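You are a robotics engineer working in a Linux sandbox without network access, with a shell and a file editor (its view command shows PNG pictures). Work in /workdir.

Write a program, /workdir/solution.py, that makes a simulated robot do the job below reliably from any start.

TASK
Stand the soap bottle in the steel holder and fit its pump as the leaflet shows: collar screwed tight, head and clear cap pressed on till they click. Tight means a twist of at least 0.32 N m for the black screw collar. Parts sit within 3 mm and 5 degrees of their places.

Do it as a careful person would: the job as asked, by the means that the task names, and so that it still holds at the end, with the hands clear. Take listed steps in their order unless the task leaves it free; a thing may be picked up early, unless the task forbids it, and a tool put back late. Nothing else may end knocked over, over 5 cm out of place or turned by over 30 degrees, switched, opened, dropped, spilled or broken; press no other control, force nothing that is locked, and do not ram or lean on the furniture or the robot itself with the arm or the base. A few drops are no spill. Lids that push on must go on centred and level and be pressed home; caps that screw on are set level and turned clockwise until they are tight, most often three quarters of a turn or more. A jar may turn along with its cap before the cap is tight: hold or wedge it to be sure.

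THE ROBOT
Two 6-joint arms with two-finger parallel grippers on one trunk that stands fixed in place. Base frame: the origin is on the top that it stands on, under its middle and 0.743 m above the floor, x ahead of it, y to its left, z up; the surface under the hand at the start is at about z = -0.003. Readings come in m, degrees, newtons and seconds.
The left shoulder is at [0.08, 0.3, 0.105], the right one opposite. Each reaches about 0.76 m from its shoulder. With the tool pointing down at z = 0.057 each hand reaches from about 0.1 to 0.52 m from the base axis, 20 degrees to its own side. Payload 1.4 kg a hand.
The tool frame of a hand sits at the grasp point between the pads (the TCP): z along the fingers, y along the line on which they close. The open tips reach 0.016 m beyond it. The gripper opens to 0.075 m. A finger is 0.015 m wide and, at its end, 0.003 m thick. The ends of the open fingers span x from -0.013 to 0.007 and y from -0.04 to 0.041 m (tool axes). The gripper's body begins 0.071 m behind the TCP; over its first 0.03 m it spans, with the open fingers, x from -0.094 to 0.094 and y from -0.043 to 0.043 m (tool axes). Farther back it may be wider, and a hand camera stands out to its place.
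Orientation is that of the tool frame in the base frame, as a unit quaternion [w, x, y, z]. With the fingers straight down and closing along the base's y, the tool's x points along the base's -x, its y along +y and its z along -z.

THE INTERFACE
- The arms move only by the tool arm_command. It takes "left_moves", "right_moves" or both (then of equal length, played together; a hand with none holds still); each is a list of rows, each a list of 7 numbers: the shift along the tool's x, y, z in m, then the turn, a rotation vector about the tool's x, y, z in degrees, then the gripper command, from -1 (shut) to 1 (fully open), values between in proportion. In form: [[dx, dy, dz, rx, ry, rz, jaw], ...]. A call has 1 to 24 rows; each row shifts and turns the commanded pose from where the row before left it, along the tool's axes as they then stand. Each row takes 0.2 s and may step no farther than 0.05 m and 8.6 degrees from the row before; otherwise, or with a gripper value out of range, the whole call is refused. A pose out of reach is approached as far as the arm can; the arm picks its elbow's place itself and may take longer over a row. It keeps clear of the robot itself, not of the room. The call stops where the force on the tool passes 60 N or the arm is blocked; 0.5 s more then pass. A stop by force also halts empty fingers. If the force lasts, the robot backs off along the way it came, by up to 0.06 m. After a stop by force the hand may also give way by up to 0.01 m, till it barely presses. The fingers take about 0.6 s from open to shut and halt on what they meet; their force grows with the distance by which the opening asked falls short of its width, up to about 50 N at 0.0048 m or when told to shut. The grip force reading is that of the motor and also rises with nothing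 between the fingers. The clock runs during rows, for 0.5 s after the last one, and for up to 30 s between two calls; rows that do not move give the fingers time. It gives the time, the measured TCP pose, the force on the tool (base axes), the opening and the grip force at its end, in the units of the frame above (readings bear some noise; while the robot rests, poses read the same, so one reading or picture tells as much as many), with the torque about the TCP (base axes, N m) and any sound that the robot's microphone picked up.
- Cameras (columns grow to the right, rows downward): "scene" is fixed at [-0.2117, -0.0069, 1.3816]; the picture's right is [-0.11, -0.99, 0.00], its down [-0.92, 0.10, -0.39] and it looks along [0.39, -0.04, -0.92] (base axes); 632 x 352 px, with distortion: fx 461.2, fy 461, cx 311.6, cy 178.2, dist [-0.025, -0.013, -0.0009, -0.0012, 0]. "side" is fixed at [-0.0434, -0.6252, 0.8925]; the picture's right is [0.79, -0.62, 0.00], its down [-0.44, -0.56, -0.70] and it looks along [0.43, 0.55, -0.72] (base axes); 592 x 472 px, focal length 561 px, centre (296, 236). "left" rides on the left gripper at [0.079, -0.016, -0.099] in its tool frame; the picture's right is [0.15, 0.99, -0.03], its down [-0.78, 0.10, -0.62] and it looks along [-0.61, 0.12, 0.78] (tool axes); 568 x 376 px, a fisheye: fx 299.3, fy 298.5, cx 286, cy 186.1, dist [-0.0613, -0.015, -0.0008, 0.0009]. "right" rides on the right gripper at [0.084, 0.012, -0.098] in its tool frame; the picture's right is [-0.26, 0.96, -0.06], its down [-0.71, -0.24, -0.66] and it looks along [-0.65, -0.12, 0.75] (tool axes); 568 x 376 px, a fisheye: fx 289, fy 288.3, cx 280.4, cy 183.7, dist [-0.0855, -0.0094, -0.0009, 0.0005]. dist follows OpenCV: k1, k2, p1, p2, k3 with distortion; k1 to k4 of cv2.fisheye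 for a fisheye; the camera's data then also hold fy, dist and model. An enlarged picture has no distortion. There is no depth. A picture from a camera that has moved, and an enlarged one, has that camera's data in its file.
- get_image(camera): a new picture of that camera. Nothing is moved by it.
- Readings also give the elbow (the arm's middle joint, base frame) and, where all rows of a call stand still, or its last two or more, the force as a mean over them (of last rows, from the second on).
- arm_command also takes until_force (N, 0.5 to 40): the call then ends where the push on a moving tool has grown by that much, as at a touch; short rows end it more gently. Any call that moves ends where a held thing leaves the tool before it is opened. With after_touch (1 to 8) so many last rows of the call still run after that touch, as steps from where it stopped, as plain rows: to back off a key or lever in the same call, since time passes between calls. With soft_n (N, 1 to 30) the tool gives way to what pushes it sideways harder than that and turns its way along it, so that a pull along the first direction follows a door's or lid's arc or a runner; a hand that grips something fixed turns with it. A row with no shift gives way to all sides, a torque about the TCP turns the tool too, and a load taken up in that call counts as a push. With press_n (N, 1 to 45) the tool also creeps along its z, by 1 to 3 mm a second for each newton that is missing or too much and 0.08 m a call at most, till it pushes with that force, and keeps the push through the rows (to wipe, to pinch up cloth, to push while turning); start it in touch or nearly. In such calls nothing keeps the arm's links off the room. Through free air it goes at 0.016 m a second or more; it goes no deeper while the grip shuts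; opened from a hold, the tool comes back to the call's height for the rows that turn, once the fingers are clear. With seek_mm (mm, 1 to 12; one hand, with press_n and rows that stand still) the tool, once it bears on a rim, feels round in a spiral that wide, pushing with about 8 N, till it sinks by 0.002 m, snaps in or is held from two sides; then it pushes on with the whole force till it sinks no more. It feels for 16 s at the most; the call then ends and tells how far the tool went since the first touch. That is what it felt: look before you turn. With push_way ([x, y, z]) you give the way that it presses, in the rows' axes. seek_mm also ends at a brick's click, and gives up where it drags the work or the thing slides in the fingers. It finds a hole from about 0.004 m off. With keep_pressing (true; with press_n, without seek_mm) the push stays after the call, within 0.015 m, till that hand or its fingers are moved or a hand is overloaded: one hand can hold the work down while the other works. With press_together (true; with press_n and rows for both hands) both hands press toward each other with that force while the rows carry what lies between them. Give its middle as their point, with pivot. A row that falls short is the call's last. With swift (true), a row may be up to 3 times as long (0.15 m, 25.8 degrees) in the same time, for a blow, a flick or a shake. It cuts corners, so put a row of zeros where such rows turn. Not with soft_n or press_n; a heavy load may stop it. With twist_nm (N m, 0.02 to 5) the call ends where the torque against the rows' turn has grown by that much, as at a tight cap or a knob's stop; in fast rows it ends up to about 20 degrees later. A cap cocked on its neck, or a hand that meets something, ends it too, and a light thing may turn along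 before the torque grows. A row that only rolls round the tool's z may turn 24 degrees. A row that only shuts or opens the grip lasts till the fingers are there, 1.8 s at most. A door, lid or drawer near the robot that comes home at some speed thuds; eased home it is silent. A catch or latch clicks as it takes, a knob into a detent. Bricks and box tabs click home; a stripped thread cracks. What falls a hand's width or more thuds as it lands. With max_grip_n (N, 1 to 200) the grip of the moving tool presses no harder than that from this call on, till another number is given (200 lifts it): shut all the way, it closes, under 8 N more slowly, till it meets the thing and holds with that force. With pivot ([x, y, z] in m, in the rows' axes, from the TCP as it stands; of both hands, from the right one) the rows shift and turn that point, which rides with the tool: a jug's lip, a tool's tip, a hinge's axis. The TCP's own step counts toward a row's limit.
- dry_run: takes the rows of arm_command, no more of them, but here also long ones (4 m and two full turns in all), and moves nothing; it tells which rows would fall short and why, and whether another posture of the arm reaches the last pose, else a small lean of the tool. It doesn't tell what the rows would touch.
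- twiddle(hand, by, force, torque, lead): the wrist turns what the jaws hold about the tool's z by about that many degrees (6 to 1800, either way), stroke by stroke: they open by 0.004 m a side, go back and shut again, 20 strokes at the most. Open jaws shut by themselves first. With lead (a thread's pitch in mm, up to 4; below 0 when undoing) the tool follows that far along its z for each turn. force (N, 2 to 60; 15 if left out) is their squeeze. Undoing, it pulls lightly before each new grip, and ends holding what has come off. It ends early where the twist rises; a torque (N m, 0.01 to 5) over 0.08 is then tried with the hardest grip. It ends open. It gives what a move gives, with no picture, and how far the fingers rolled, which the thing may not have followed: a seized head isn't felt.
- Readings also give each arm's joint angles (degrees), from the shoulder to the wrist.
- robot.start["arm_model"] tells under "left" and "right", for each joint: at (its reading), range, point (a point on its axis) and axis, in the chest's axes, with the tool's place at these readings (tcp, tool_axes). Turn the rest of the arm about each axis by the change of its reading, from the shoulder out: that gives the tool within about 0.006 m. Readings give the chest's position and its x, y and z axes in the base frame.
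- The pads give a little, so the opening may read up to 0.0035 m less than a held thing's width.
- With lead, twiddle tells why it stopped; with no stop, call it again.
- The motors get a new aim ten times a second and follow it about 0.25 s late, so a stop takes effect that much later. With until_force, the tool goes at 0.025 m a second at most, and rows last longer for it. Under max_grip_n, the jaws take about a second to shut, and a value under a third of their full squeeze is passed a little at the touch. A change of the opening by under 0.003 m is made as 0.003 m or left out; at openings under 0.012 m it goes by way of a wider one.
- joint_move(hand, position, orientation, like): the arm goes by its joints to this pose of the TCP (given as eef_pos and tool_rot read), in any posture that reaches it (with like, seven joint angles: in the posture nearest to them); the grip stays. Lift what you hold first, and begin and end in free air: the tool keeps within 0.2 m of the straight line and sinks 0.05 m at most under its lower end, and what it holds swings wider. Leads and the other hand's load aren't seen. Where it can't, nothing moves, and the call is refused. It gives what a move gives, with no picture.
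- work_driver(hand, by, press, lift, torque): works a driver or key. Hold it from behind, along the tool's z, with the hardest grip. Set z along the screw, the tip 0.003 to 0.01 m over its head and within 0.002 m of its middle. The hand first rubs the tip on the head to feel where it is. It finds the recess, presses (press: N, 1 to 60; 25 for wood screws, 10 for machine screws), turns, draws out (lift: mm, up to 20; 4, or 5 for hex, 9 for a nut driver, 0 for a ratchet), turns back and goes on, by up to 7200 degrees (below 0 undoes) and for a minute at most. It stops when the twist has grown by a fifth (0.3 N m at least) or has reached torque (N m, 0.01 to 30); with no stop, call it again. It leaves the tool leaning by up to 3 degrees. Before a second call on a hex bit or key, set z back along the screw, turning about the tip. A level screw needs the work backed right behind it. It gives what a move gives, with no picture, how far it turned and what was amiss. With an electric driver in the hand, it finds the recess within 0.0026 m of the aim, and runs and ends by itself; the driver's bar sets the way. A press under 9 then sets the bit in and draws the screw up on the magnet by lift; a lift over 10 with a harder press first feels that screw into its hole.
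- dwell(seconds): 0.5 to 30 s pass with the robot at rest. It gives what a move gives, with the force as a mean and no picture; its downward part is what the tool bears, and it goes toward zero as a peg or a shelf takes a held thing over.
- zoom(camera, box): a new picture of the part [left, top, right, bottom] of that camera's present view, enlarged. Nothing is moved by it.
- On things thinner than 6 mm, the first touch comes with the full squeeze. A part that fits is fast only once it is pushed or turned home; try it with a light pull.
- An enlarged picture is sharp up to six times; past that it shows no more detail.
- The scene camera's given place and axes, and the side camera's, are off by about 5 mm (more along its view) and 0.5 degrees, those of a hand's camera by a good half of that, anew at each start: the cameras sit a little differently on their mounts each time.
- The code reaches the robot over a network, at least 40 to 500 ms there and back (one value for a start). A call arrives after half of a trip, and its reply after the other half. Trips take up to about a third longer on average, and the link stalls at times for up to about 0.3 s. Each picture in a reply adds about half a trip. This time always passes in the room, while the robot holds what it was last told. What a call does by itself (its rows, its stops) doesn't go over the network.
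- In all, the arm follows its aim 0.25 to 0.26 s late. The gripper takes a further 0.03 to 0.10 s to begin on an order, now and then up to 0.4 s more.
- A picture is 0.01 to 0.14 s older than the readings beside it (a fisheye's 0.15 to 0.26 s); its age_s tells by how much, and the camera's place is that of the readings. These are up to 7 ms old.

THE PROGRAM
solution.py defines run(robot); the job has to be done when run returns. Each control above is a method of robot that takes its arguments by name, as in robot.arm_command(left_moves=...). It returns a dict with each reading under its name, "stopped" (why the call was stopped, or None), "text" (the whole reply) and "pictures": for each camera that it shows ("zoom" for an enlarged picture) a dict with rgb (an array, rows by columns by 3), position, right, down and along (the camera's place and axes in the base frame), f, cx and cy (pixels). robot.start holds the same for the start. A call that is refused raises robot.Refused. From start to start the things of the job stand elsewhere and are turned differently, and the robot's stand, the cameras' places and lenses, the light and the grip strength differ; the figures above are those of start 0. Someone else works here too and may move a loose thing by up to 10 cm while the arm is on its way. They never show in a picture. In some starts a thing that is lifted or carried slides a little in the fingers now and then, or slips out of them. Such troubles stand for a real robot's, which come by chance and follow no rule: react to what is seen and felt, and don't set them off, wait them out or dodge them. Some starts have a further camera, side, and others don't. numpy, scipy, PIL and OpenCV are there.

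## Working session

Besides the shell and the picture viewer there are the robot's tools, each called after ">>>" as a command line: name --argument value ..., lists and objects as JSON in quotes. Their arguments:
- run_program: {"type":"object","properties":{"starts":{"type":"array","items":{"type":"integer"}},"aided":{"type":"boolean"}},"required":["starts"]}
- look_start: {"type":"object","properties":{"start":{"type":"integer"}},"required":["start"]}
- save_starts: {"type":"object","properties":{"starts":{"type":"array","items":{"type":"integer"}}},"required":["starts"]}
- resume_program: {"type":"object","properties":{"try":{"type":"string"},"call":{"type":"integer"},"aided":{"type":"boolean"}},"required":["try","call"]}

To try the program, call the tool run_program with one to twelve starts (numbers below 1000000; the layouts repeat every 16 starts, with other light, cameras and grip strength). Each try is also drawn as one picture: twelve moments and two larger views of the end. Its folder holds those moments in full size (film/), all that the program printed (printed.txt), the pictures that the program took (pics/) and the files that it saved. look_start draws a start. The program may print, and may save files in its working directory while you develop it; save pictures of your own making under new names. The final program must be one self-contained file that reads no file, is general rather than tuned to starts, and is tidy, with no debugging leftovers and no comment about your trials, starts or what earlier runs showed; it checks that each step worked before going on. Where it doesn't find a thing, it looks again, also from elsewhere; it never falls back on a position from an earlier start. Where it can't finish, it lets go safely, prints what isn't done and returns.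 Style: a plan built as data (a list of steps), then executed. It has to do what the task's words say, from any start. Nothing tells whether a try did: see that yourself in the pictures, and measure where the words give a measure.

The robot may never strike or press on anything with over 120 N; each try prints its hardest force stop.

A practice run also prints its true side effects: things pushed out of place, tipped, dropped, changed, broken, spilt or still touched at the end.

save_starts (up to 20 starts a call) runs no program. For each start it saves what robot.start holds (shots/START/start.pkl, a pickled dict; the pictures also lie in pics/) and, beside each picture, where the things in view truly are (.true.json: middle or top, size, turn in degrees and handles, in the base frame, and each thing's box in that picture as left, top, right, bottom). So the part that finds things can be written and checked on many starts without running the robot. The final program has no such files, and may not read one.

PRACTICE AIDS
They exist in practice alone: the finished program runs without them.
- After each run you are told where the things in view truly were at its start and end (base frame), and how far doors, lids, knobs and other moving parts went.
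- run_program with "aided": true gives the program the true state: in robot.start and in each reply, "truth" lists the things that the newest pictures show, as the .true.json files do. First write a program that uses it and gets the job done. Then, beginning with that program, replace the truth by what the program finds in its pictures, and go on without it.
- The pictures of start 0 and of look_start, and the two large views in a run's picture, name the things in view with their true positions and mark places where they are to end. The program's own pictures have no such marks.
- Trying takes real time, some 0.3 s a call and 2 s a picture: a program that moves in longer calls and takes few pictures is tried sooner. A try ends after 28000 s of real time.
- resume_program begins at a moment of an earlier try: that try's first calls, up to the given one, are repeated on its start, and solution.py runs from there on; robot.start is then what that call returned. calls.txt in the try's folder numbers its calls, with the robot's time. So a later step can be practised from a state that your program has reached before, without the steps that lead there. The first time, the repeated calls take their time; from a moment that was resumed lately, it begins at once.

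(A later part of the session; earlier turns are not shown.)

```bash
cd /workdir; cat src/55_arm.py src/60_things.py
```

```text
# ---------------------------------------------------------------- arms

class Chain:
    """Kinematics of one arm. Joints: base, shoulder, elbow, wrist pitch, wrist swing, roll."""

    SHOULDER, UPPER, FORE, FORE_RISE, WRIST = 0.02, 0.264, 0.245, 0.06, 0.074
    TOOL = shift(0.1663, 0, -0.044) @ turn_y(90 * DEG)
    LOW = np.array([-145, -88, -88, -88, -88, -118]) * DEG
    HIGH = np.array([145, 118, 85, 88, 88, 118]) * DEG

    def __init__(self, start, name):
        points = np.array(start["arm_model"][name]["point"]) + start["chest position"]
        self.base = np.r_[points[0, :2], points[1, 2]]

    def frames(self, q):
        """The poses of shoulder, elbow, wrist, hand and tool."""
        shoulder = at(self.base, turn_z(q[0])) @ at([self.SHOULDER, 0, 0], turn_y(q[1]))
        elbow = shoulder @ at([0, 0, self.UPPER], turn_y(q[2]))
        wrist = elbow @ at([self.FORE, 0, self.FORE_RISE], turn_y(q[3]))
        hand = wrist @ at([self.WRIST, 0, 0], turn_z(q[4]))
        return shoulder, elbow, wrist, hand, hand @ turn_x(q[5]) @ self.TOOL

    def tool(self, q):
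        return self.frames(q)[-1]

    def joints(self, tool):
        """The joint angles for a tool pose, limits aside, or None if it is too far."""
        hand = tool @ inv(self.TOOL)
        reach = place(hand) - self.base
        base = heading(reach)
        local = turn_z(-base) @ hand
        swing = math.asin(np.clip(local[1, 0], -1, 1))
        pitch = wrap(math.atan2(-local[2, 0], local[0, 0]) - 1) + 1
        rolled = turn_z(-swing) @ turn_y(-pitch) @ local
        x = math.hypot(*reach[:2]) - self.SHOULDER - self.WRIST * math.cos(pitch)
        z = reach[2] + self.WRIST * math.sin(pitch)
        fore = math.hypot(self.FORE, self.FORE_RISE)
        cosine = (x * x + z * z - self.UPPER ** 2 - fore ** 2) / (2 * self.UPPER * fore)
        if abs(cosine) > 0.995:
            return None
        bend = math.acos(cosine)
        shoulder = math.atan2(x, z) - math.atan2(fore * math.sin(bend), self.UPPER + fore * cosine)
        elbow = bend - math.atan2(self.FORE, self.FORE_RISE)
        return np.array([base, shoulder, elbow, pitch - shoulder - elbow, swing,
                         math.atan2(rolled[2, 1], rolled[1, 1])])


class Arm:
    """One arm, moved by true tool poses: the joints' offsets and friction are allowed for."""

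    SLACK = np.array([0.3, 0.6, 0.45, 0.47, 0.5, 0.5]) * DEG  # how far a joint trails its aim
    WIDEST = 0.075
    ROWS = 24

    def __init__(self, robot, name):
        self.robot, self.name = robot, name
        self.chain = Chain(robot.start, name)
        self.offset = np.zeros(6)  # true joint angles less their readings
        self.drift = np.eye(4)  # what the offsets leave over, about the present posture
        self.width = self.WIDEST
        self.load = None  # the thing in the fingers
        self.hold = None  # and its pose in the tool's frame
        self.note(robot.start)
        self.aim = self.q.copy()
        self.lens = robot.start["pictures"][name]
        self.mount = inv(self.chain.tool(self.q)) @ camera_pose(self.lens)
        self.links, self.hand, self.finger = link_shapes(), hand_shape(self.mount), finger_shape()

    def note(self, reply):
        """Takes over the readings of a reply."""
        read = shift(*reply[self.name + "_eef_pos"])
        read[:3, :3] = Rotation.from_quat(np.roll(reply[self.name + "_tool_rot"], -1)).as_matrix()
        self.q = self.chain.joints(read)
        self.opening = reply[self.name + "_opening"]
        self.force = np.array(reply[self.name + "_wrist_force"])
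        self.torque = np.array(reply[self.name + "_ft_torque"])
        self.reply = reply

    @property
    def tool(self):
        return self.tool_at(self.q)

    def tool_at(self, q):
        return self.drift @ self.chain.tool(q + self.offset)

    def bodies(self, q, opening):
        """Upper arm, forearm, wrist, hand and the two fingers."""
        frames = [self.drift @ frame for frame in self.chain.frames(q + self.offset)]
        return [*map(Body, self.links, frames), Body(self.hand, frames[-1]),
                *both_fingers(self.finger, frames[-1], opening)]

    def bearing(self, point):
        return heading(point - self.chain.base)

    def joints(self, tool, margin=1.0 * DEG):
        """The joint readings at a true tool pose, or None if it is out of reach."""
        q = self.chain.joints(inv(self.drift) @ tool)
        if q is None:
            return None
        q -= self.offset
        return q if np.all((q > Chain.LOW + margin) & (q < Chain.HIGH - margin)) else None

    def needed(self, tool):
        q = self.joints(tool, 0.0)
        if q is None:
            raise Setback(f"the {self.name} hand can't reach that far")
        return q

    def play(self, aims, free=True, **options):
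        """Sends joint aims as rows; False if that was cut short. `free`: it ends in free air."""
        jaw = float(np.clip(2 * self.width / self.WIDEST - 1, -1, 1))
        for first in range(0, len(aims), self.ROWS):
            batch = np.clip(aims[first:first + self.ROWS], Chain.LOW, Chain.HIGH)
            poses = [self.chain.tool(q) for q in (self.aim, *batch)]
            steps = [to_steps(inv(a) @ b) for a, b in zip(poses, poses[1:])]
            rows = [[*step[:3].round(6).tolist(), *(step[3:] / DEG).round(4).tolist(), jaw]
                    for step in steps]
            reply = self.robot.arm_command(**{self.name + "_moves": rows}, **options)
            self.note(reply)
            if reply["stopped"] or "out of reach" in reply["text"]:
                self.aim = self.q.copy()
                return False
            self.aim = batch[-1]
        if free:
            self.aim = self.q + np.clip(self.aim - self.q, -1.2 * self.SLACK, 1.2 * self.SLACK)
        return True

    def follow(self, path, **options):
        """Moves through joint readings, each joint aimed ahead by its slack."""
        aims, lead, last = [], self.aim - self.q, self.q
        for q in path:
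            lead = np.clip(lead + 3 * (q - last), -0.85 * self.SLACK, 0.85 * self.SLACK)
            aims.append(q + lead)
            last = q
        return self.play(aims, **options)

    def spaced(self, start, end, pace=1.0):
        """Joint readings from start (left out) to end, a row apart at the given share of full pace."""
        poses = [self.chain.tool(q) for q in np.linspace(start, end, 7)]
        steps = np.array([to_steps(inv(a) @ b) for a, b in zip(poses, poses[1:])])
        rows = max(norm(steps[:, :3], axis=1).max() / 0.034, norm(steps[:, 3:], axis=1).max() / 0.1)
        return np.linspace(start, end, int(6 * rows / pace) + 2)[1:]

    def line(self, tool, step=0.02, **options):
        """Moves straight to a true tool pose, by `step` metres a row."""
        return self.follow([self.needed(pose) for pose in straight(self.tool, tool, step, 4 * DEG)],
                           **options)

    def settle(self, tool, point=(0, 0, 0), within=0.6 * MM, tries=10):
        """Nudges the joints till a point of the tool is where the pose `tool` puts it."""
        goal = self.needed(tool)
        eager = np.full(6, 0.55)
        for _ in range(tries):
            miss = (apply(tool, point) - apply(self.tool, point)) * [1, 1, 0.5]
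            if norm(miss) < within and norm(to_steps(inv(self.tool) @ tool)[3:]) < 0.8 * DEG:
                break
            before, error = self.q, goal - self.q
            wanted = np.abs(error) > np.array([0.04, 0.06, 0.06, 0.08, 0.1, 0.25]) * DEG
            self.play([self.q + wanted * (error + np.sign(error) * eager * self.SLACK)])
            stuck = wanted & ((self.q - before) * np.sign(error) < 0.3 * np.abs(error))
            passed = wanted & ((goal - self.q) * np.sign(error) < -0.05 * DEG)
            eager = np.clip(eager + 0.2 * stuck - 0.2 * passed, 0.3, 1.6)

    def grip(self, width, force=200, free=True):
        self.width = min(width, self.WIDEST)
        self.play([self.aim], free=free, max_grip_n=force)

    def view(self, point, radius):
        """An enlarged picture of a ball about a point."""
        camera = self.tool @ self.mount
        fingers = both_fingers(self.finger, inv(self.mount), self.opening)
        return View(zoom_on(self.robot, self.name, self.lens, camera, point, radius), camera,
                    [(finger, 0.8 * MM) for finger in fingers])
# ---------------------------------------------------------------- the things of the job

def turns(step, period=360):
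    return [turn_z(angle * DEG) for angle in np.arange(0, period, step)]


def lying(radius, middle, step=15, spins=360):
    """The poses of a round part on its side, about a point on the ground."""
    return [yaw @ shift(z=radius * MM) @ turn_y(90 * DEG) @ spin @ shift(z=-middle * MM)
            for yaw in turns(step) for spin in turns(spins)]


def propped(rests):
    """Upright poses, and the same with one side up on a board's edge."""
    tilts = [shift(z=4 * MM) @ yaw @ turn_y(13 * DEG) @ inv(yaw) for yaw in turns(45)]
    return rests + [tilt @ rest for tilt in tilts for rest in rests]


def overturned(height, step=360):
    return [yaw @ shift(z=height * MM) @ turn_x(math.pi) for yaw in turns(step)]


class Thing:
    """A thing on the table: its shape, the ways it can rest, its colour and where it is."""

    def __init__(self, name, shape, colour, rough_rests, rests=None, period=None):
        """The colour is told from the table's, in logarithms. The thing looks the same when it is
        turned by its period."""
        self.name, self.shape, self.colour = name, shape, colour
        self.rough_rests, self.rests = rough_rests, rests or rough_rests
        self.period, self.pose, self.size = period, None, np.eye(4)

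    def body(self, pose=None):
        return Body(self.shape, (self.pose if pose is None else pose) @ self.size)

    def middle(self, pose=None):
        return apply(self.body(pose).frame, [0, 0, self.shape.middle[2]])

    def lowest(self, pose=None):
        points = apply(self.body(pose).frame, np.vstack(self.shape.corners))
        return points[points[:, 2].argmin()]

    @property
    def tilt(self):
        return angle_between(axis(self.pose), UP)


def all_things():
    """In the order in which they are looked for."""
    blue, white, black = (-1.1, -0.7, -0.2), (0.3, 0.6, 0.9), (-2.5, -2.5, -2.5)
    steel, brown, glass = (-0.2, -0.1, 0.2), (-0.6, -1.3, -2.0), (-0.3, 0.0, 0.2)
    toward_robot = [turn_z(-160 * DEG) @ yaw for yaw in turns(4, 140)]
    upright = [np.eye(4)]
    return {thing.name: thing for thing in (
        Thing("leaflet", leaflet_shape(), white, toward_robot),
        Thing("holder", holder_shape(), steel, turns(30, 90), turns(8, 90), period=90),
        Thing("rack", rack_shape(), blue, turns(6), turns(4)),
        Thing("board", board_shape(), blue, turns(6, 180), turns(4, 180)),
        Thing("bottle", bottle_shape(), brown, turns(15, 90), propped(turns(10, 90)), period=90),
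        Thing("pump", pump_shape(), white, lying(12, -28, 10), lying(12, -28, 5)),
        Thing("collar", collar_shape(), black, upright + lying(18.7, 13, 72),
              propped(upright) + lying(18.7, 13)),
        Thing("head", head_shape(), white, turns(90) + lying(10, 10.5, 72),
              turns(15) + lying(10, 10.5, 20, 60), period=90),
        Thing("cap", cap_shape(), glass, upright + lying(18.75, 25, 360 / 13),
              upright + lying(18.75, 25, 10)))}


def sweep(view, thing, spots, radius, rests, detail):
    """Slides a thing, at each spot and in each rest, over a picture: (score, pose), best first."""
    scale = view.magnification(np.mean(spots, axis=0))
    shrink = max(1, round(np.ptp(thing.shape.points, axis=0).max() * scale / detail))
    span, found = int(radius * scale / shrink) + 1, []
    for spot, rest in itertools.product(spots, rests):
        body = thing.body(shift(*spot) @ rest)
        score, moved = summit(0.4 * outline_scores(view, body, thing.colour, span, shrink)
                              + edge_scores(view, [body], span, shrink), shrink)
        middle = apply(body.frame, thing.shape.points.mean(axis=0))
        moved = view.on_level(view.pixels(middle) + moved, middle[2]) - middle
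        found.append((score, shift(*spot + moved) @ rest, spot + moved))
    return sorted(found, key=lambda entry: -entry[0])


def search(view, thing, spots, radius):
    """Looks for a thing within a radius of spots on the ground: (score, pose), best first."""
    places, found = [], []
    for _, _, spot in sweep(view, thing, spots, radius, thing.rough_rests, 28):
        if len(places) < 4 and all(norm(spot - other) > 0.025 for other in places):
            places.append(spot)
    for spot in places:
        for rough, pose, _ in sweep(view, thing, [spot], 0.02, thing.rests, 50)[:3]:
            fine, pose = refine(view, thing, pose, 1 + min(thing.shape.radius // 0.04, 3))
            found.append(((rough + fine) / 2, pose, rough, fine))
    return sorted(found, key=lambda entry: -entry[0])


def refine(view, thing, pose, shrink):
    """Lays a thing's shape closely over a picture: its score and pose."""
    middle, flat = thing.middle(pose), thing.shape.radius > 0.075

    def moved(values):
        return about(middle, from_steps(values)) @ pose

    def arrange(values):
        size = np.diag([*1 + values[6] + values[7:], 1 + values[6], 1])
        return [view.pose], [thing.body(moved(values) @ size)]
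    tilt, stretch = (0.3 * DEG, 0.015) if flat else (4 * DEG, 1e-4)
    match = fit([view], arrange, [4 * MM, 4 * MM, 3 * MM, tilt, tilt, 6 * DEG, 0.02, stretch, stretch],
                (2 + 2 * shrink, 2 + 2 * shrink, 2 + shrink, 2 + shrink, 3, 2, 2))
    return match.score, moved(match.values)
```

```bash
cd /workdir; cat src/70_bench.py src/75_survey.py src/80_calib.py
```

```text
# ---------------------------------------------------------------- the table and ways across it

PARK = np.array([0, -25, -15, 70, 0, 0]) * DEG
ROOMY = 0.03  # more room than this is as good as any


def least_gap(bodies, obstacles, floor=-np.inf):
    """The least room that bodies have beyond their berths."""
    points = np.vstack([apply(body.frame, body.shape.skin) for body in bodies])
    berths = np.concatenate([np.full(len(body.shape.skin), body.shape.berth) for body in bodies])
    least = min(ROOMY, np.min(points[:, 2] - floor - berths))
    for shape, frame in obstacles:
        local = apply(inv(frame), points)
        near = norm(local - shape.middle, axis=1) < shape.radius + least + berths
        if near.any():
            least = min(least, np.min(shape.gaps(local[near]) - berths[near]))
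    return least


class Bench:
    """The robot and all that is known about the table before it."""

    def __init__(self, robot):
        self.robot = robot
        self.arms = [Arm(robot, name) for name in ("left", "right")]
        self.cameras = {name: camera_pose(picture) for name, picture in robot.start["pictures"].items()
                        if name in ("scene", "side")}
        self.stand = Body(stand_shape([arm.chain.base for arm in self.arms]), np.eye(4))
        self.things = all_things()
        self.stack = [self.things["holder"]]  # what is put together so far, from the bottom up
        self.table, self.scale = 0.0, 1.0

    def other(self, arm):
        return self.arms[arm is self.arms[0]]

    def nearest_first(self, point):
        return sorted(self.arms, key=lambda arm: norm(arm.chain.base - point))

    def resting(self, but=()):
        """The things whose places are known and that no hand holds."""
        left_out = [*but, *(arm.load for arm in self.arms)]
        return [thing for thing in self.things.values()
                if thing.pose is not None and thing not in left_out]

    def ground(self, point):
        """The point of the table or of a board that lies under a point."""
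        boards = [thing for thing in self.resting() if thing.name in ("rack", "board")]
        low = np.array([*point[:2], self.table + 2 * MM])
        raised = any(board.shape.gaps(apply(inv(board.body().frame), [low]))[0] < 0 for board in boards)
        return np.array([*point[:2], self.table + raised * 7.6 * MM * self.scale])

    def obstacles(self, arm, but=()):
        other = self.other(arm)
        held = [other.load.body(other.tool @ other.hold)] if other.load else []
        return [*(thing.body() for thing in self.resting(but)), self.stand,
                *other.bodies(other.q, other.opening), *held]

    def room(self, arm, q, obstacles, opening=None, laden=False):
        """The least room that an arm has in a posture, with its load if laden."""
        upper, *bodies = arm.bodies(q, arm.opening if opening is None else opening)
        tool = bodies[2].frame
        if laden and arm.load:
            bodies.append(arm.load.body(tool @ arm.hold))
        camera = apply(tool @ arm.mount, [[0, 0, -0.02]])
        own = min(link.shape.gaps(apply(inv(link.frame), camera))[0] for link in (upper, bodies[0]))
        return min(least_gap(bodies, obstacles, self.table), least_gap(bodies[2:], [upper]), own - 0.03)

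    def route(self, arm, goal):
        """Postures to pass on the way to a goal: the lowest way that keeps clear."""
        obstacles = self.obstacles(arm)
        ends = [(q, self.room(arm, q, obstacles, laden=True)) for q in (arm.q, goal)]

        def passable(q, wanted):
            if arm.load is self.things["bottle"] and axis(arm.tool_at(q) @ arm.hold)[2] < 0.94:
                return False
            wanted = min(wanted, *(room - 2 * MM + 0.04 * norm(q - end) for end, room in ends))
            return self.room(arm, q, obstacles, laden=True) > wanted
        lifts = [(0, 0), (6, 0), (12, 0), (20, 0), (8, 12), (30, 0), (15, 20), (25, 30), (45, 15)]
        for wanted, (up, back) in itertools.product((0.02, 0.006), lifts):
            lift = np.array([0, -back, -up, up + back, 0, 0]) * DEG
            raised = [np.clip(q + lift, Chain.LOW + DEG, Chain.HIGH - DEG) for q, _ in ends]
            stops = [*raised, goal] if up else [goal]
            if all(passable(q, wanted) for start, end in zip([arm.q, *stops], stops)
                   for q in arm.spaced(start, end, 0.5)):
                return stops
        return None

    def travel(self, arm, goal):
        """Takes an arm to a posture through free air."""
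        stops = self.route(arm, goal)
        if stops is None:
            raise Setback(f"there is no clear way for the {self.name_of(arm)}")
        for stop in stops:
            if not arm.follow(arm.spaced(arm.q, stop, 0.5 if arm.load else 1.0)):
                raise Setback(f"the {arm.name} arm was stopped: {arm.reply['stopped'] or 'out of reach'}")

    def name_of(self, arm):
        return f"{arm.name} arm"

    def park(self, arm, outward=45):
        """Raises an arm and turns it to its own side."""
        goal = PARK + [math.copysign(1, arm.chain.base[1]) * outward * DEG, 0, 0, 0, 0, 0]
        if np.abs(goal - arm.q).max() > 2 * DEG:
            self.travel(arm, goal)
        arm.drift = np.eye(4)

    def look_from(self, arm, point, distance, cost, avoid=()):
        """Aims a hand's camera at a point, along the free line of sight whose cost is least."""
        lens, options = place(arm.mount), []
        sight = unit([0.02, 0, 0.016] - lens)
        for swing, lean, roll in itertools.product(range(-90, 91, 15), range(0, 76, 15), range(-90, 91, 45)):
            tool = hand_pose((0, 0, 0), arm.bearing(point) + swing * DEG, lean * DEG, roll * DEG)
            q = arm.joints(at(point - apply(tool, lens + distance * sight), tool), 3 * DEG)
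            if q is not None:
                options.append((cost(apply(tool, sight)) + 0.15 * norm(q[4:]), q))
        obstacles = self.obstacles(arm) + list(avoid)
        for _, q in sorted(options, key=lambda option: option[0]):
            eye = place(arm.tool_at(q) @ arm.mount)
            near = point + 0.045 * unit(eye - point)
            if (self.room(arm, q, obstacles) > 0.018
                    and not any(shape.hides(apply(inv(frame), [near]), apply(inv(frame), eye), 6 * MM)[0]
                                for shape, frame in obstacles) and self.route(arm, q)):
                self.travel(arm, q)
                return True
        return False

    def view(self, arm, point, radius, subjects):
        """A hand's view of some things; all else that is known may hide them."""
        view = arm.view(point, radius)
        other = self.other(arm)
        view.fixtures = [(thing.body(), 1.5 * MM) for thing in self.resting(subjects)
                         if thing.name not in ("board", "leaflet")]
        view.fixtures += [(body, 1.5 * MM) for body in other.bodies(other.q, other.opening)[3:]]
        if arm.load and arm.load not in subjects:
            view.riders.append((arm.load.body(inv(arm.mount) @ arm.hold), 2 * MM))
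        return view


def slanted(facing, descent):
    """A cost for lines of sight: how far they are off the one with that heading and descent."""
    return functools.partial(angle_between, axis(turn_z(facing) @ turn_y(descent), 0))
# ---------------------------------------------------------------- finding the things

FIELD = np.array([[-0.05, -0.56], [0.70, 0.48]])  # the corners of the part of the table that is searched


def plan_view(robot, name, camera, scale=1500):
    """The table as a fixed camera sees it, pieced together and redrawn as a plan."""
    whole = robot.get_image(camera=name)["pictures"][name]
    xs, ys = (np.arange(far, near, -1 / scale) for near, far in FIELD.T)
    points = apply(inv(camera), np.dstack([*np.meshgrid(xs, ys, indexing="ij"), np.outer(xs, 0 * ys)]))
    pixels = lens_pixels(whole, points)
    rough = sample(whole["rgb"], pixels).astype(np.float32)
    size = np.array(whole["rgb"].shape[1::-1])
    tile = size * whole["f"] / (scale * norm(place(camera) - [*FIELD.mean(axis=0), 0]))
    low, high = (np.clip(bound(pixels, axis=(0, 1)), 0, size) for bound in (np.min, np.max))
    counts = np.ceil((high - low) / tile / 0.97).astype(int)
    plan = rough.copy()
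    for corner in itertools.product(*map(np.linspace, low, np.maximum(high - tile, low), counts)):
        box = np.r_[corner, np.minimum(corner + tile, size)]
        if np.all((pixels[::8, ::8] > box[:2]) & (pixels[::8, ::8] < box[2:]), axis=2).sum() > 30:
            part = robot.zoom(camera=name, box=box.tolist())["pictures"]["zoom"]
            within = lens_pixels(part, points)
            inside = np.all((within > 0) & (within < np.array(part["rgb"].shape[1::-1]) - 1), axis=2)
            values = sample(part["rgb"], within)[inside]
            plan[inside] = values * np.median(rough[inside] / (values + 0.5), axis=0)
    eye = place(camera)
    cy, cx = (FIELD[1] - eye[:2]) * scale
    return View({"rgb": np.uint8(np.minimum(plan, 255)), "f": scale * eye[2], "cx": cx, "cy": cy},
                at(eye, turn_z(-90 * DEG) @ turn_x(math.pi)))


def outlooks(bench):
    """Views of the table, one after the other, for as long as more are wanted."""
    for arm in bench.arms:
        bench.park(arm)
    yield plan_view(bench.robot, "scene", bench.cameras["scene"])


def find(bench, view, thing):
    """Where a view shows a thing best: its score and pose."""
    rack = bench.things["rack"]
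    if thing.name == "pump" and rack.pose is not None:
        score, pose = refine(view, thing, shift(*apply(rack.body().frame, POST * MM)), 3)
        if score > 0.42:
            return 1.0, pose
    step = 0.12 * view.pose[2, 3]
    spots = block(*(np.arange(near + step / 2, far, step) for near, far in FIELD.T), [bench.table])
    for score, pose, *_ in search(view, thing, spots[view.holds(view.pixels(spots))], 0.55 * step):
        middle = thing.middle(pose)
        if not any(other.shape.gaps(apply(inv(other.body().frame), [middle]))[0] < 0 for other in bench.resting([thing])):
            return score, pose
    return 0.0, None


def survey(bench):
    for view in outlooks(bench):
        bench.last = view
        view.blank([bench.stand, *(body for arm in bench.arms for body in arm.bodies(arm.q, arm.opening))], 5)
        for thing in bench.things.values():
            if thing.pose is None:
                thing.score, thing.pose = find(bench, view, thing)
            if thing.pose is not None:
                view.blank([thing.body()], 2)
                view.fixtures.append((thing.body(), -0.5 * MM))
# ---------------------------------------------------------------- measuring the arms by their cameras

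LANDMARKS = ("holder", "rack", "board")


def doubts(distance, angle):
    """Spreads for the six steps of a pose, from mm and degrees."""
    return [distance * MM] * 3 + [angle * DEG] * 3


def resect(view, bodies, point, distance, angle):
    """Corrects a view's camera, about a point, till it sees bodies where they are: a Match."""
    scale = view.magnification(point)
    shrink = max(2, round(distance * MM * scale / 10))
    _, moved = summit(edge_scores(view, bodies, int(3 * distance * MM * scale / shrink) + 1, shrink), shrink)
    start = np.r_[view.pose[:3, :2] @ -moved / scale, 0, 0, 0]
    reaches = [4 + 5 * angle] * 3 + [4 + 2 * angle] * 2 + [5, 4, 3, 2]
    return fit([view], lambda values: ([about(point, from_steps(values)) @ view.pose], bodies),
               doubts(distance, angle), reaches, start)


def find_mount(arm, views):
    """Finds where a hand's camera sits, from (view, opening) pairs that show its fingers."""
    found = []
    for view, opening in views:
        view.pose, view.riders = arm.mount, []
        match = resect(view, both_fingers(finger_edges(opening > 0.05), np.eye(4), opening), np.zeros(3), 3.5, 0.3)
        found.append(match)
    arm.found = found
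    arm.mount = from_steps(np.median([match.values for match in found], axis=0)) @ arm.mount


def calibrate(bench):
    """Looks at holder and boards from several sides and works out the joints' offsets, the
    table's height and the parts' size."""
    marks = [bench.things[name] for name in LANDMARKS]
    shots = []
    for arm in bench.arms:
        near, far = sorted(marks[1:], key=lambda mark: norm(place(mark.pose) - arm.chain.base))
        fingers = []
        for mark, swing, descent, distance in (
                (near, -50, 50, 0.25), (near, 50, 50, 0.3), (marks[0], 60, 45, 0.24), (far, 0, 30, 0.34),
                (marks[0], 0, 25, 0.36), (marks[0], 0, 50, 0.22), (marks[0], -60, 45, 0.27)):
            point = apply(mark.pose, [0, 0, 0.03])
            sight = slanted(arm.bearing(point) + swing * DEG, descent * DEG)
            if bench.look_from(arm, point, distance, sight):
                shots.append((arm, arm.q, bench.view(arm, point, 0.13, marks), point))
                if len(fingers) < 3:
                    fingers.append((arm.view(apply(arm.tool, [0, 0, -0.015]), 0.065), arm.opening))
        find_mount(arm, fingers)
        bench.park(arm)
    bench.shots = shots
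    adjust(bench, marks, shots)


def adjust(bench, marks, shots):
    """Fits joint offsets, table height, size and landmarks to all shots at once."""
    flat = [at([*place(mark.pose)[:2], 0], turn_z(heading(axis(mark.pose, 0)))) for mark in marks]
    spreads = [[1.5 * DEG] * 12, [0.01, 0.025, 0.025, 0.025], [0.012, 0.012, 2 * DEG] * len(marks),
               doubts(8, 0.5), doubts(1.2, 0.25) * len(shots)]
    cuts = np.cumsum([len(spread) for spread in spreads])[:-1]

    def arrange(values):
        offsets, (table, grown, *sides), moves, scene, errors = np.split(values, cuts)
        bench.table, bench.scale = table, 1 + grown
        for arm, offset in zip(bench.arms, offsets.reshape(2, 6)):
            arm.offset = offset
        for mark, pose, (x, y, yaw) in zip(marks, flat, moves.reshape(-1, 3)):
            mark.pose = shift(x, y, table) @ pose @ turn_z(yaw)
            mark.size = np.diag([*np.add(sides, 1), 1, 1]) if mark.name == "board" else scaled(1 + grown)
        cameras = [about(point, from_steps(error)) @ arm.tool_at(q) @ arm.mount
                   for (arm, q, _, point), error in zip(shots, errors.reshape(-1, 6))]
        return [*cameras, bench.last.pose @ from_steps(scene)], [mark.body() for mark in marks]
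    start = [np.zeros(cuts[-1])]
    bodies = [mark.body(pose) for mark, pose in zip(marks, flat)]
    bench.first = []
    for arm, q, view, point in shots:
        view.pose = arm.tool_at(q) @ arm.mount
        bench.first.append(resect(view, bodies, point, 15, 3))
        start.append(bench.first[-1].values)
    bench.last.fixtures = [(thing.body(), 1.5 * MM) for thing in bench.resting(marks)]
    match = fit([view for _, _, view, _ in shots] + [bench.last], arrange, np.concatenate(spreads),
                (12, 8, 6, 4, 3, 2), np.concatenate(start))
    cameras, _ = arrange(match.values)
    bench.match, bench.cams = match, cameras
    correction = cameras[-1] @ inv(bench.last.pose)
    bench.cameras["scene"] = correction @ bench.cameras["scene"]
    for thing in bench.resting(marks):
        pose = correction @ thing.pose
        ray = thing.middle(pose) - place(cameras[-1])
        if thing.name == "pump":
            sink = thing.pose[2, 3] * 0 + pose[2, 3] - bench.table - POST[2] * MM * bench.scale
        else:
            sink = thing.lowest(pose)[2] - bench.ground(thing.middle(pose))[2]
        thing.pose = shift(*-ray * sink / ray[2]) @ pose
        thing.size = scaled(bench.scale if thing.name != "leaflet" else 1)
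```

```bash
cd /workdir; cat build.sh dev/dbg.py dev/x14.py dev/xlib.py dev/tr.py dev/mont.py dev/last.sh; cat /tmp/a.py; cat /tmp/c.py
```

```text
#!/bin/sh
# concatenates src/*.py (and any experiment files given) into solution.py
cd /workdir; python3 - "$@" <<'PY'
import sys,glob
parts=[open(f).read().strip('\n') for f in sorted(glob.glob('src/*.py'))]
open('dev/lib.py','w').write('\n\n\n'.join(parts)+'\n')
open('solution.py','w').write('\n\n\n'.join(parts+[open(f).read().strip('\n') for f in sys.argv[1:]])+'\n')
PY
python3 -m py_compile solution.py
import pickle,time,traceback
np.set_printoptions(precision=2,suppress=True,linewidth=190)
LOG=open('log.txt','w')
def log(*a): print(*a,file=LOG,flush=True)
NM={'bottle board':'rack','cap board':'board'}
TRUTH={}
def take(r):
    for t in r.get('truth') or []: TRUTH[NM.get(t['name'],t['name'].split()[-1])]=t
def truth(robot):
    for c in ('side','scene'):
        if c in robot.start['pictures']: take(robot.get_image(camera=c))
def err(t,pose=None):
    if t.name not in TRUTH or (t.pose is None and pose is None): return '?'
    pose=t.pose if pose is None else pose;tr=TRUTH[t.name]
    m=apply(t.body(pose).frame,t.shape.middle);c=np.array(tr['centre'])
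    if t.name=='leaflet': c=apply(at(c,turn_z(tr['yaw']*DEG)),-np.array(tr['size'])/2);m=place(pose)
    return '%s%s t%d/%d'%(t.name,((m-c)*1000).round(0).astype(int),angle_between(axis(pose),UP)/DEG,tr['tilt'])
def draw(view,bodies,cam=None):
    cam=view.pose if cam is None else cam
    im=(255*np.clip(view.rgb/np.percentile(view.rgb,99.7),0,1)**0.8).astype(np.uint8)
    for b in bodies:
        P,D=visible_edges(b,place(cam),bodies,view.screens(cam))
        for u in lens_pixels(view.lens,apply(inv(cam)@b.frame,P)):
            if np.abs(u).max()<3000: cv2.circle(im,tuple(np.round(u*8).astype(int)),9,(255,0,0),-1,cv2.LINE_AA,3)
    return im
def keep(name,im): cv2.imwrite(name+'.jpg',im[...,::-1])
def plain(v): return dict(pic=v.lens,T=v.pose)
def run(robot):
    b=Bench(robot);take(robot.start);t0=time.process_time();D=dict(shots=[])
    try:
        for a in b.arms:
            a.line(shift(0,0,0.015)@a.tool); a.line(hand_pose(place(a.tool)+[0,0,.08],0,20*DEG))
        survey(b);truth(robot);D.update(plan=plain(b.last),q=[a.q for a in b.arms],truth0=dict(TRUTH),start=robot.start)
        log('survey',*['%s %.2f|'%(err(t),t.score) for t in b.things.values()],time.process_time()-t0)
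        calibrate(b)
        log('first',np.array([m.score for m in b.first]),'bundle %.2f'%b.match.score,b.match.scores.max(1),'table %.1f/%.0f scale %.3f/%.3f'%(b.table*1000,TRUTH['holder']['foot_top_z'][0]*1000,b.scale,TRUTH['rack']['size'][1]/.1735),time.process_time()-t0)
        for a in b.arms: log(a.name,a.offset/DEG,'mount',np.array([m.score for m in a.found]),np.std([m.values[:3]*1000 for m in a.found],axis=0))
        e=b.match.values[31:].reshape(-1,6);log('resid',norm(e[:,:3],axis=1)*1000,norm(e[:,3:],axis=1)/DEG)
        log('calib',*[err(t)+'|' for t in b.things.values()])
        for i,((a,q,v,p),c) in enumerate(zip(b.shots,b.cams)): keep('cal%d'%i,draw(v,[b.things[n].body() for n in LANDMARKS],c))
        marks=[b.things[n] for n in LANDMARKS]
        for n in ('bottle','collar','head','cap'):
            t=b.things[n]
            for sw in ((-45,45) if n in('cap','head') else (0,)):
                X=np.array(TRUTH[n]['centre']);a=b.nearest_first(X)[0];b.park(b.other(a))
                if not b.look_from(a,X,.25 if n=='bottle' else .2,slanted(a.bearing(X)+sw*DEG,45*DEG)): log('no view',n);continue
                v=b.view(a,X,.12,marks);m=resect(v,[k.body() for k in marks],X,3,.4);a.drift=about(X,from_steps(m.values))@a.drift
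                take(robot.get_image(camera=a.name));X=np.array(TRUTH[n]['centre'])
                v=b.view(a,X,t.shape.radius+.015,[t]);D['shots'].append(dict(plain(v),name=n,truth=TRUTH[n],opening=a.opening,mount=a.mount))
                log(n,sw,'drift %.2f'%m.score,m.values[:3]*1000,m.values[3:]/DEG,'q',(a.q/DEG).round(0));a.drift=np.eye(4)
    except Exception: log(traceback.format_exc(),b.arms[0].reply['text'][-300:],b.arms[1].reply['text'][-300:])
    D.update(poses={n:(t.pose,t.size) for n,t in b.things.items()},table=b.table,scale=b.scale);pickle.dump(D,open('data.pkl','wb'))
import pickle
np.set_printoptions(precision=2,suppress=True,linewidth=170)
LOG=open('log.txt','w')
def log(*a): print(*a,file=LOG,flush=True)
OFF={'left':np.array([-.63,.45,.2,.06,.75,1.3])*DEG,'right':np.array([-1.7,1.2,-.65,2.3,-.6,-.37])*DEG}
MNT={'left':[-5.48,-2.34,5.76,-.45,-.1,.06],'right':[1.25,-3.19,.56,.37,.11,0]}
def arms10(robot):
    now=robot.start; robot.start=pickle.load(open('/workdir/shots/10/start.pkl','rb'))
    A={h:Arm(robot,h) for h in OFF}; robot.start=now
    if 'left_eef_pos' not in now: now=robot.dwell(seconds=0.5)
    for h,a in A.items():
        a.offset=OFF[h];a.mount=from_steps(np.array(MNT[h])*([MM]*3+[DEG]*3))@a.mount
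        a.note(now);a.aim=a.q.copy()
    return A
def jm(a,q,**kw):
    n=1
    while True:
        P=[a.q+(q-a.q)*i/n for i in range(n+1)];T=[a.chain.tool(x) for x in P];S=np.array([to_steps(inv(x)@y) for x,y in zip(T,T[1:])])
        if norm(S[:,:3],axis=1).max()<0.033 and norm(S[:,3:],axis=1).max()<5.5*DEG: break
        n+=1
    if not a.follow(P[1:],**kw): log('CUT',a.reply['text'][-600:])
def go(a,T,**kw): jm(a,a.needed(T),**kw)
def sgn(a): return 1 if a.name=='right' else -1
def park(a,yaw=-45): jm(a,np.array([sgn(a)*yaw,-25,-15,70,0,0])*DEG)
def rise(a):
    a.line(shift(0,0,0.015)@a.tool); a.line(hand_pose(place(a.tool)+[0,0,.08],0,20*DEG))
DATA=[]
def snap(a,X,r,tag,**kw):
    p=zoom_on(a.robot,a.name,a.lens,a.tool@a.mount,X,r);DATA.append(dict(tag=tag,pic=p,T=a.tool@a.mount,tool=a.tool,opening=a.opening,h=a.name,**kw));pickle.dump(DATA,open('data.pkl','wb'))
def eye(a,X,facing,lean,d,roll=0):
    T=hand_pose([0,0,0],facing,lean,roll);C=T@a.mount
    return at(np.array(X)-axis(C)*d-place(C),T)
def truth(robot,cam='scene'):
    return {t['name'].split()[-1] if 'board' not in t['name'] else t['name']:t for t in robot.get_image(camera=cam)['truth']}
def brief(a,tag=''):
    r=a.reply;ex=[l for l in r['text'].split('\n') if not l.startswith(('left_','right_','chest','clock','left joints','right joints','truth'))]
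    log(tag,r['clock'],place(a.tool)*1000,'F',a.force,'T',a.torque,'op',round(a.opening*1000,1),r[a.name+'_gripper_force'],ex or '')
def eye(a,X,facing,lean,d,roll=0):
    T=hand_pose([0,0,0],facing,lean,roll);c=place(a.mount)
    return at(np.array(X)-apply(T,c+unit(np.array([0.02,0,0.016])-c)*d),T)
MNT={'left':[-4.2,-2.5,5,-.25,.05,0],'right':[2.6,-1.5,-.4,.25,.2,-.1]}
S=0.992
SH=dict(holder=holder_shape(),bottle=bottle_shape(),pump=pump_shape(),collar=collar_shape(),head=head_shape(),cap=cap_shape())
FING=Shape().solid(block((-5,7),(0,2.6),(16,)),block((-28,7),(.8,7.6),(-12,))).solid(block((-28,7),(.8,7.6),(-12,)),block((-75,7),(3,25),(-55,-70)))
def view(a,X,r,tag):
    snap(a,X,r,tag);d=DATA[-1]
    d['riders']=[(Body(FING,inv(a.mount)@np.diag([1,sg,1,1.])@shift(0,a.opening/2,0)),.8*MM) for sg in (1,-1)];v=View(d['pic'],d['T'],d.pop('riders'));d['fits']=[];return v
def locate(v,name,T,doubt=.012,tilt=1,others=()):
    sh=SH[name];m=v.magnification(place(T));size=np.ptp(sh.points,axis=0).max();v.fixtures=[(Body(SH[n],P@scaled(S)),.5*MM) for n,P in others]
    sc,d=slide(v,[Body(sh,T@scaled(S))],doubt*m,max(1,int(size*m/60)));T0=T
    T=shift(*(v.pose[:3,:2]@d/m))@T
    r=fit([v],lambda x:([v.pose],[Body(sh,T@from_steps(x)@scaled(S))]),[doubt/2]*3+[tilt*DEG]*2+[4*DEG],(10,8,8,5,5,3,2,2));T=T@from_steps(r.values)
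    log('  locate',name,'%.2f %.2f'%(sc,r.score),(place(T)-place(T0))*1000,to_steps(T@inv(T0))[3:]/DEG);DATA[-1]['fits'].append((name,T));pickle.dump(DATA,open('data.pkl','wb'));return T
def see(a,name,T,z,r,**kw): return locate(view(a,apply(T,[0,0,z]),r,name),name,T,**kw)
def pick(a,name,T,G,z,r,width,force,lift):
    hold=inv(G)@T
    go(a,shift(0,0,.045)@G);a.grip(width)
    T=see(a,name,T,z,r);G=T@inv(hold)
    a.line(shift(0,0,.03)@G);a.line(G,.005);T=see(a,name,T,z,r,doubt=.004);G=T@inv(hold);a.settle(G,within=.001,tries=4)
    a.grip(0,force);brief(a,'gripped');hold=inv(a.tool)@T
    a.line(shift(0,0,lift)@G,.006);brief(a,'lifted')
    return inv(a.tool)@see(a,name,a.tool@hold,z,r,doubt=.004,tilt=2)
def tr(robot,*names):
    T={**truth(robot,'side'),**truth(robot)}
    for n in names: log('  TRUTH',n,*[T[n][k] for k in ('centre','yaw','tilt','foot_top_z')] if n in T else '?')
def leanto(T,deg,base):
    """lean a tool pose outward about its TCP"""
    f=heading(place(T)-base);return about(place(T),turn(np.array([math.sin(f),-math.cos(f),0])*deg*DEG))@T
def up(a,dz,step=.01):
    for d in range(0,50,3):
        T=leanto(shift(0,0,dz)@a.tool,d,a.chain.base)
        if a.joints(T,3*DEG) is not None: return a.line(T,step)
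def save(**kw):
    try: s=pickle.load(open('/workdir/dev/state.pkl','rb'))
    except Exception: s={}
    s.update(kw);pickle.dump(s,open('/workdir/dev/state.pkl','wb'))
def load(*k):
    s=pickle.load(open('/workdir/dev/state.pkl','rb'));return [s[x] for x in k]
KP=np.array([80,80,80,10,10,10.])
def jac(a,q,point):
    T=a.chain.tool(q+a.offset);p=apply(inv(T),point);J=[]
    for e in np.eye(6):
        U=a.chain.tool(q+a.offset+1e-5*e);J.append(np.r_[apply(U,p)-point,to_steps(U@inv(T))[3:]]/1e-5)
    return np.array(J).T
def ff(a,q,point,F): return jac(a,q,point)[:3].T@np.array(F)/KP
KD=[]
def kd(a):
    KD.append((a.aim-a.q,-jac(a,a.q,place(a.tool)).T@np.r_[a.force,a.torque]));log('    lag',KD[-1][0]/DEG,'tau',KD[-1][1])
def duo(R,L,name,hold,stack,X,r,tag='duo'):
    """stack: list of (name,pose); first is the target. returns hold, stack"""
    v=view(R,X,r,tag);w=view(L,apply(inv(getattr(L,'fix',np.eye(4))),X),r,tag);w.pose=getattr(L,'fix',np.eye(4))@w.pose
    w.fixtures=[(Body(FING,R.tool@np.diag([1,sg,1,1.])@shift(0,R.opening/2,0)),1.2*MM) for sg in (1,-1)]
    m=v.magnification(X);sc,d=slide(v,[Body(SH[n],P@scaled(S)) for n,P in stack],.012*m,2);F=shift(*(v.pose[:3,:2]@d/m));stack=[(n,F@P) for n,P in stack];w.pose=F@w.pose
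    T=R.tool@hold;bod=[Body(SH[n],P@scaled(S)) for n,P in [(name,T)]+stack]
    m=w.magnification(X);sc,d=slide(w,bod,.01*m,2);F=shift(*(-w.pose[:3,:2]@d/m));w.pose=F@w.pose
    def arr(x):
        M=about(X,from_steps(x[6:12]))
        return [v.pose,about(X,from_steps(x[12:18]))@w.pose],[Body(SH[name],T@from_steps(x[:6])@scaled(S))]+[Body(SH[n],M@shift(*(x[18:21]*(i>0)))@P@scaled(S)) for i,(n,P) in enumerate(stack)]
    f=fit([v,w],arr,[.002]*3+[2*DEG]*3+[.003]*3+[1*DEG]*3+[.004]*3+[.7*DEG]*3+[.0005]*3,(12,10,8,6,5,4,3,2,2))
    cams,bod=arr(f.values);L.fix=cams[1]@inv(L.tool@L.mount);Ps=[b.frame@scaled(1/S) for b in bod]
    rel=to_steps(inv(at(place(Ps[1]),align(UP,axis(Ps[1]))))@at(place(Ps[0]),align(UP,axis(Ps[0]))))
    log('  duo rel',rel[:3]*1000,rel[3:5]/DEG,'target',place(Ps[1])*1000,'scores',f.scores.ravel())
    for d,c in zip(DATA[-2:],cams): d['T']=c;d['fits']=[(n,P) for n,P in zip([name]+[n for n,_ in stack],Ps)]
    pickle.dump(DATA,open('data.pkl','wb'))
    return inv(R.tool)@Ps[0],[(n,P) for (n,_),P in zip(stack,Ps[1:])],rel
def goal(R,hold,P,z):
    T=R.tool@hold;return at(apply(P,[0,0,z]),align(axis(T),axis(P))@T)@inv(hold)
import json,glob,pickle,sys; sys.path.insert(0,'dev')
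from lib import *
def truths(s):
    T={}
    for f in glob.glob(f'shots/{s}/**/*.true.json',recursive=True):
        j=json.load(open(f)); j=j if isinstance(j,list) else j.get('things',j)
        for t in j: T[t['name']]=t
    return T
def short(T): return {(n if 'board' in n else n.split()[-1]):t for n,t in T.items()}
def level(d,ppm=1500,box=(-.04,.62,-.54,.46)):
    cam=camera_pose(d['lens']);eye=place(cam);pose=at(eye,turn_z(-90*DEG)@turn_x(math.pi))
    lens=dict(f=ppm*eye[2],cx=(box[3]-eye[1])*ppm,cy=(box[1]-eye[0])*ppm)
    xs=box[1]-np.arange(int((box[1]-box[0])*ppm))/ppm;ys=box[3]-np.arange(int((box[3]-box[2])*ppm))/ppm
    P=apply(inv(cam),np.dstack([*np.meshgrid(xs,ys,indexing='ij'),np.zeros((len(xs),len(ys)))]))
    base=sample(d['lens']['rgb'],lens_pixels(d['lens'],P)).astype(np.float32);out=base.copy()
    for t in d['tiles']:
        px=lens_pixels(t,P);ok=np.all((px>0)&(px<np.array(t['rgb'].shape[1::-1])-1),axis=2)
        if ok.any(): s=sample(t['rgb'],px)[ok];out[ok]=s*np.median(base[ok]/(s+.5),axis=0)
    return View(dict(lens,rgb=np.clip(out,0,255).astype(np.uint8)),pose)
import sys
from PIL import Image, ImageDraw
def mont(files,out,cols=3,scale=1.0,crop=None,label=True):
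    ims=[Image.open(f).convert('RGB') if isinstance(f,str) else Image.fromarray(f) for f in files]
    if crop: ims=[i.crop((int(i.width/2-crop*i.height/2),0,int(i.width/2+crop*i.height/2),i.height)) for i in ims]
    ims=[i.resize((int(i.width*scale),int(i.height*scale)),Image.LANCZOS) for i in ims]
    w=max(i.width for i in ims);h=max(i.height for i in ims)
    cols=min(cols,len(ims))
    W=Image.new('RGB',(w*cols,h*((len(ims)+cols-1)//cols)))
    d=ImageDraw.Draw(W)
    for k,i in enumerate(ims):
        W.paste(i,((k%cols)*w,(k//cols)*h))
        if label and isinstance(files[k],str): d.text(((k%cols)*w+3,(k//cols)*h+3),files[k].split('/')[-1],fill=(255,255,0))
    W.save(out)
if __name__=='__main__':
    mont(sys.argv[4:],sys.argv[1],int(sys.argv[2]),float(sys.argv[3]))
#!/bin/sh
cd /workdir; R=$(ls -d runs/* | tail -1); cat $R/log.txt; tail -1 $R/calls.txt; [ $# -gt 0 ] && python3 dev/show.py $R v/a.png "$@"; true
import sys,time; sys.path.insert(0,'dev')
from tr import *
from geo import draw
from mont import mont
F,L=finger_shape(),link_shapes()
NM=dict(rack='bottle board',board='cap board')
for s in map(int,sys.argv[1:]):
    d=pickle.load(open(f'data/survey{s}.pkl','rb'));T=short(truths(s));v=level(d,box=(-.05,.7,-.56,.48));v.ground_tone=np.median(v.tones.reshape(-1,3),axis=0)
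    class R: start=d['start']
    A=[Arm(R,h) for h in ('left','right')];B=[Body(stand_shape([a.chain.base for a in A]),np.eye(4))]
    for a in A:
        fr=a.chain.frames(d['q'][a.name]);B+=[Body(x,f) for x,f in zip(L,fr)]+[Body(hand_shape(a.mount),fr[4])]+[Body(F,fr[4]@np.diag([1,x,1,1])@shift(0,.0375,0)) for x in (1,-1)]
    v.blank(B,6);th=all_things();spots=block(np.arange(0.03,.61,.14),np.arange(-.48,.45,.14),(-.003,));o=[];t0=time.time()
    for n,t in th.items():
        if n=='pump': t.rests=t.rough_rests=[np.eye(4)];f=search(v,t,[apply(th['rack'].pose,POST*MM)],.008)
        else: f=search(v,t,spots,.075)
        if n=='board': f=[x for x in f if norm(place(x[1])-place(th['rack'].pose))>.1]
        if not f: o.append(n+' NONE');continue
        t.pose=f[0][1];tr=T[NM.get(n,n)];c=np.array(tr['centre'])
        if n=='leaflet': c=apply(at(c,turn_z(tr['yaw']*DEG)),-np.array(tr['size'])/2);m=place(t.pose)
        else: m=t.middle()
        other=[x[2:] for x in f if norm(t.middle(x[1])-t.middle())>.02]
        o.append('%s %.2f/%.2f%s %d%s'%(n[:4],f[0][2],f[0][3],'(%.2f/%.2f)'%other[0] if other else '',norm((m-c)[:2])*1000,'!%d'%(t.tilt/DEG) if abs(t.tilt/DEG-tr['tilt'])>20 else ''))
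        v.blank([t.body()],2)
    print(s,*o,'%.0fs'%(time.time()-t0),sep='|',flush=True)
    cv2.imwrite(f'v/s{s}.png',draw(v,[t.body() for t in th.values() if t.pose is not None])[...,::-1])
import sys,re; sys.path.insert(0,'dev')
from tr import *
C=pickle.load(open('/tmp/caps.pkl','rb'));o=[]
sym=Shape().lathe((18.75,.4),(18.75,49.6));prof=[]
for i,(s,P,sc) in enumerate(C):
    v=View(s['pic'],s['T']);M=apply(P,[0,0,.025]);S=scaled(sc)
    r=fit([v],lambda x:([v.pose],[Body(sym,about(M,from_steps(x))@P@S)]),[.002,.002,.0015,2*DEG,2*DEG,3*DEG],(8,5,5,3,2,2));P=about(M,from_steps(r.values))@P;q=[];pr=[]
    for Q in (P,P@shift(z=.05*sc)@turn_x(math.pi)):
        e=apply(inv(Q@S),place(v.pose));row=[]
        for z in np.arange(45,50.1,.5):
            pts=ring(16.35,z,96)*MM;tg=unit(np.cross(UP,pts));k=(pts[:,:2]@unit(e[:2]))*np.sign(.047-e[2])>.003
            u,n=edge_pixels(v.lens,inv(v.pose)@Q@S,pts[k],tg[k]);d=sample(v.smooth,(u+2*n)[None])[0]-sample(v.smooth,(u-2*n)[None])[0];row.append(norm(np.median(d,axis=0)))
        pr.append(row);q.append(max(row[2:7]))
    prof.append(np.array(pr)[[0,1] if q[0]>q[1] else [1,0]])
    o.append('%.2f %.3f/%.3f h%4d a%3d'%(r.score,max(q),min(q),heading(axis(P)*(1 if q[0]>q[1] else -1))/DEG,angle_between(axis(P)*(1 if q[0]>q[1] else -1),place(v.pose)-M)/DEG))
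for a in zip(o[::2],o[1::2]): print(*a,sep=' | ')
print(np.mean(prof,0).round(3))
```

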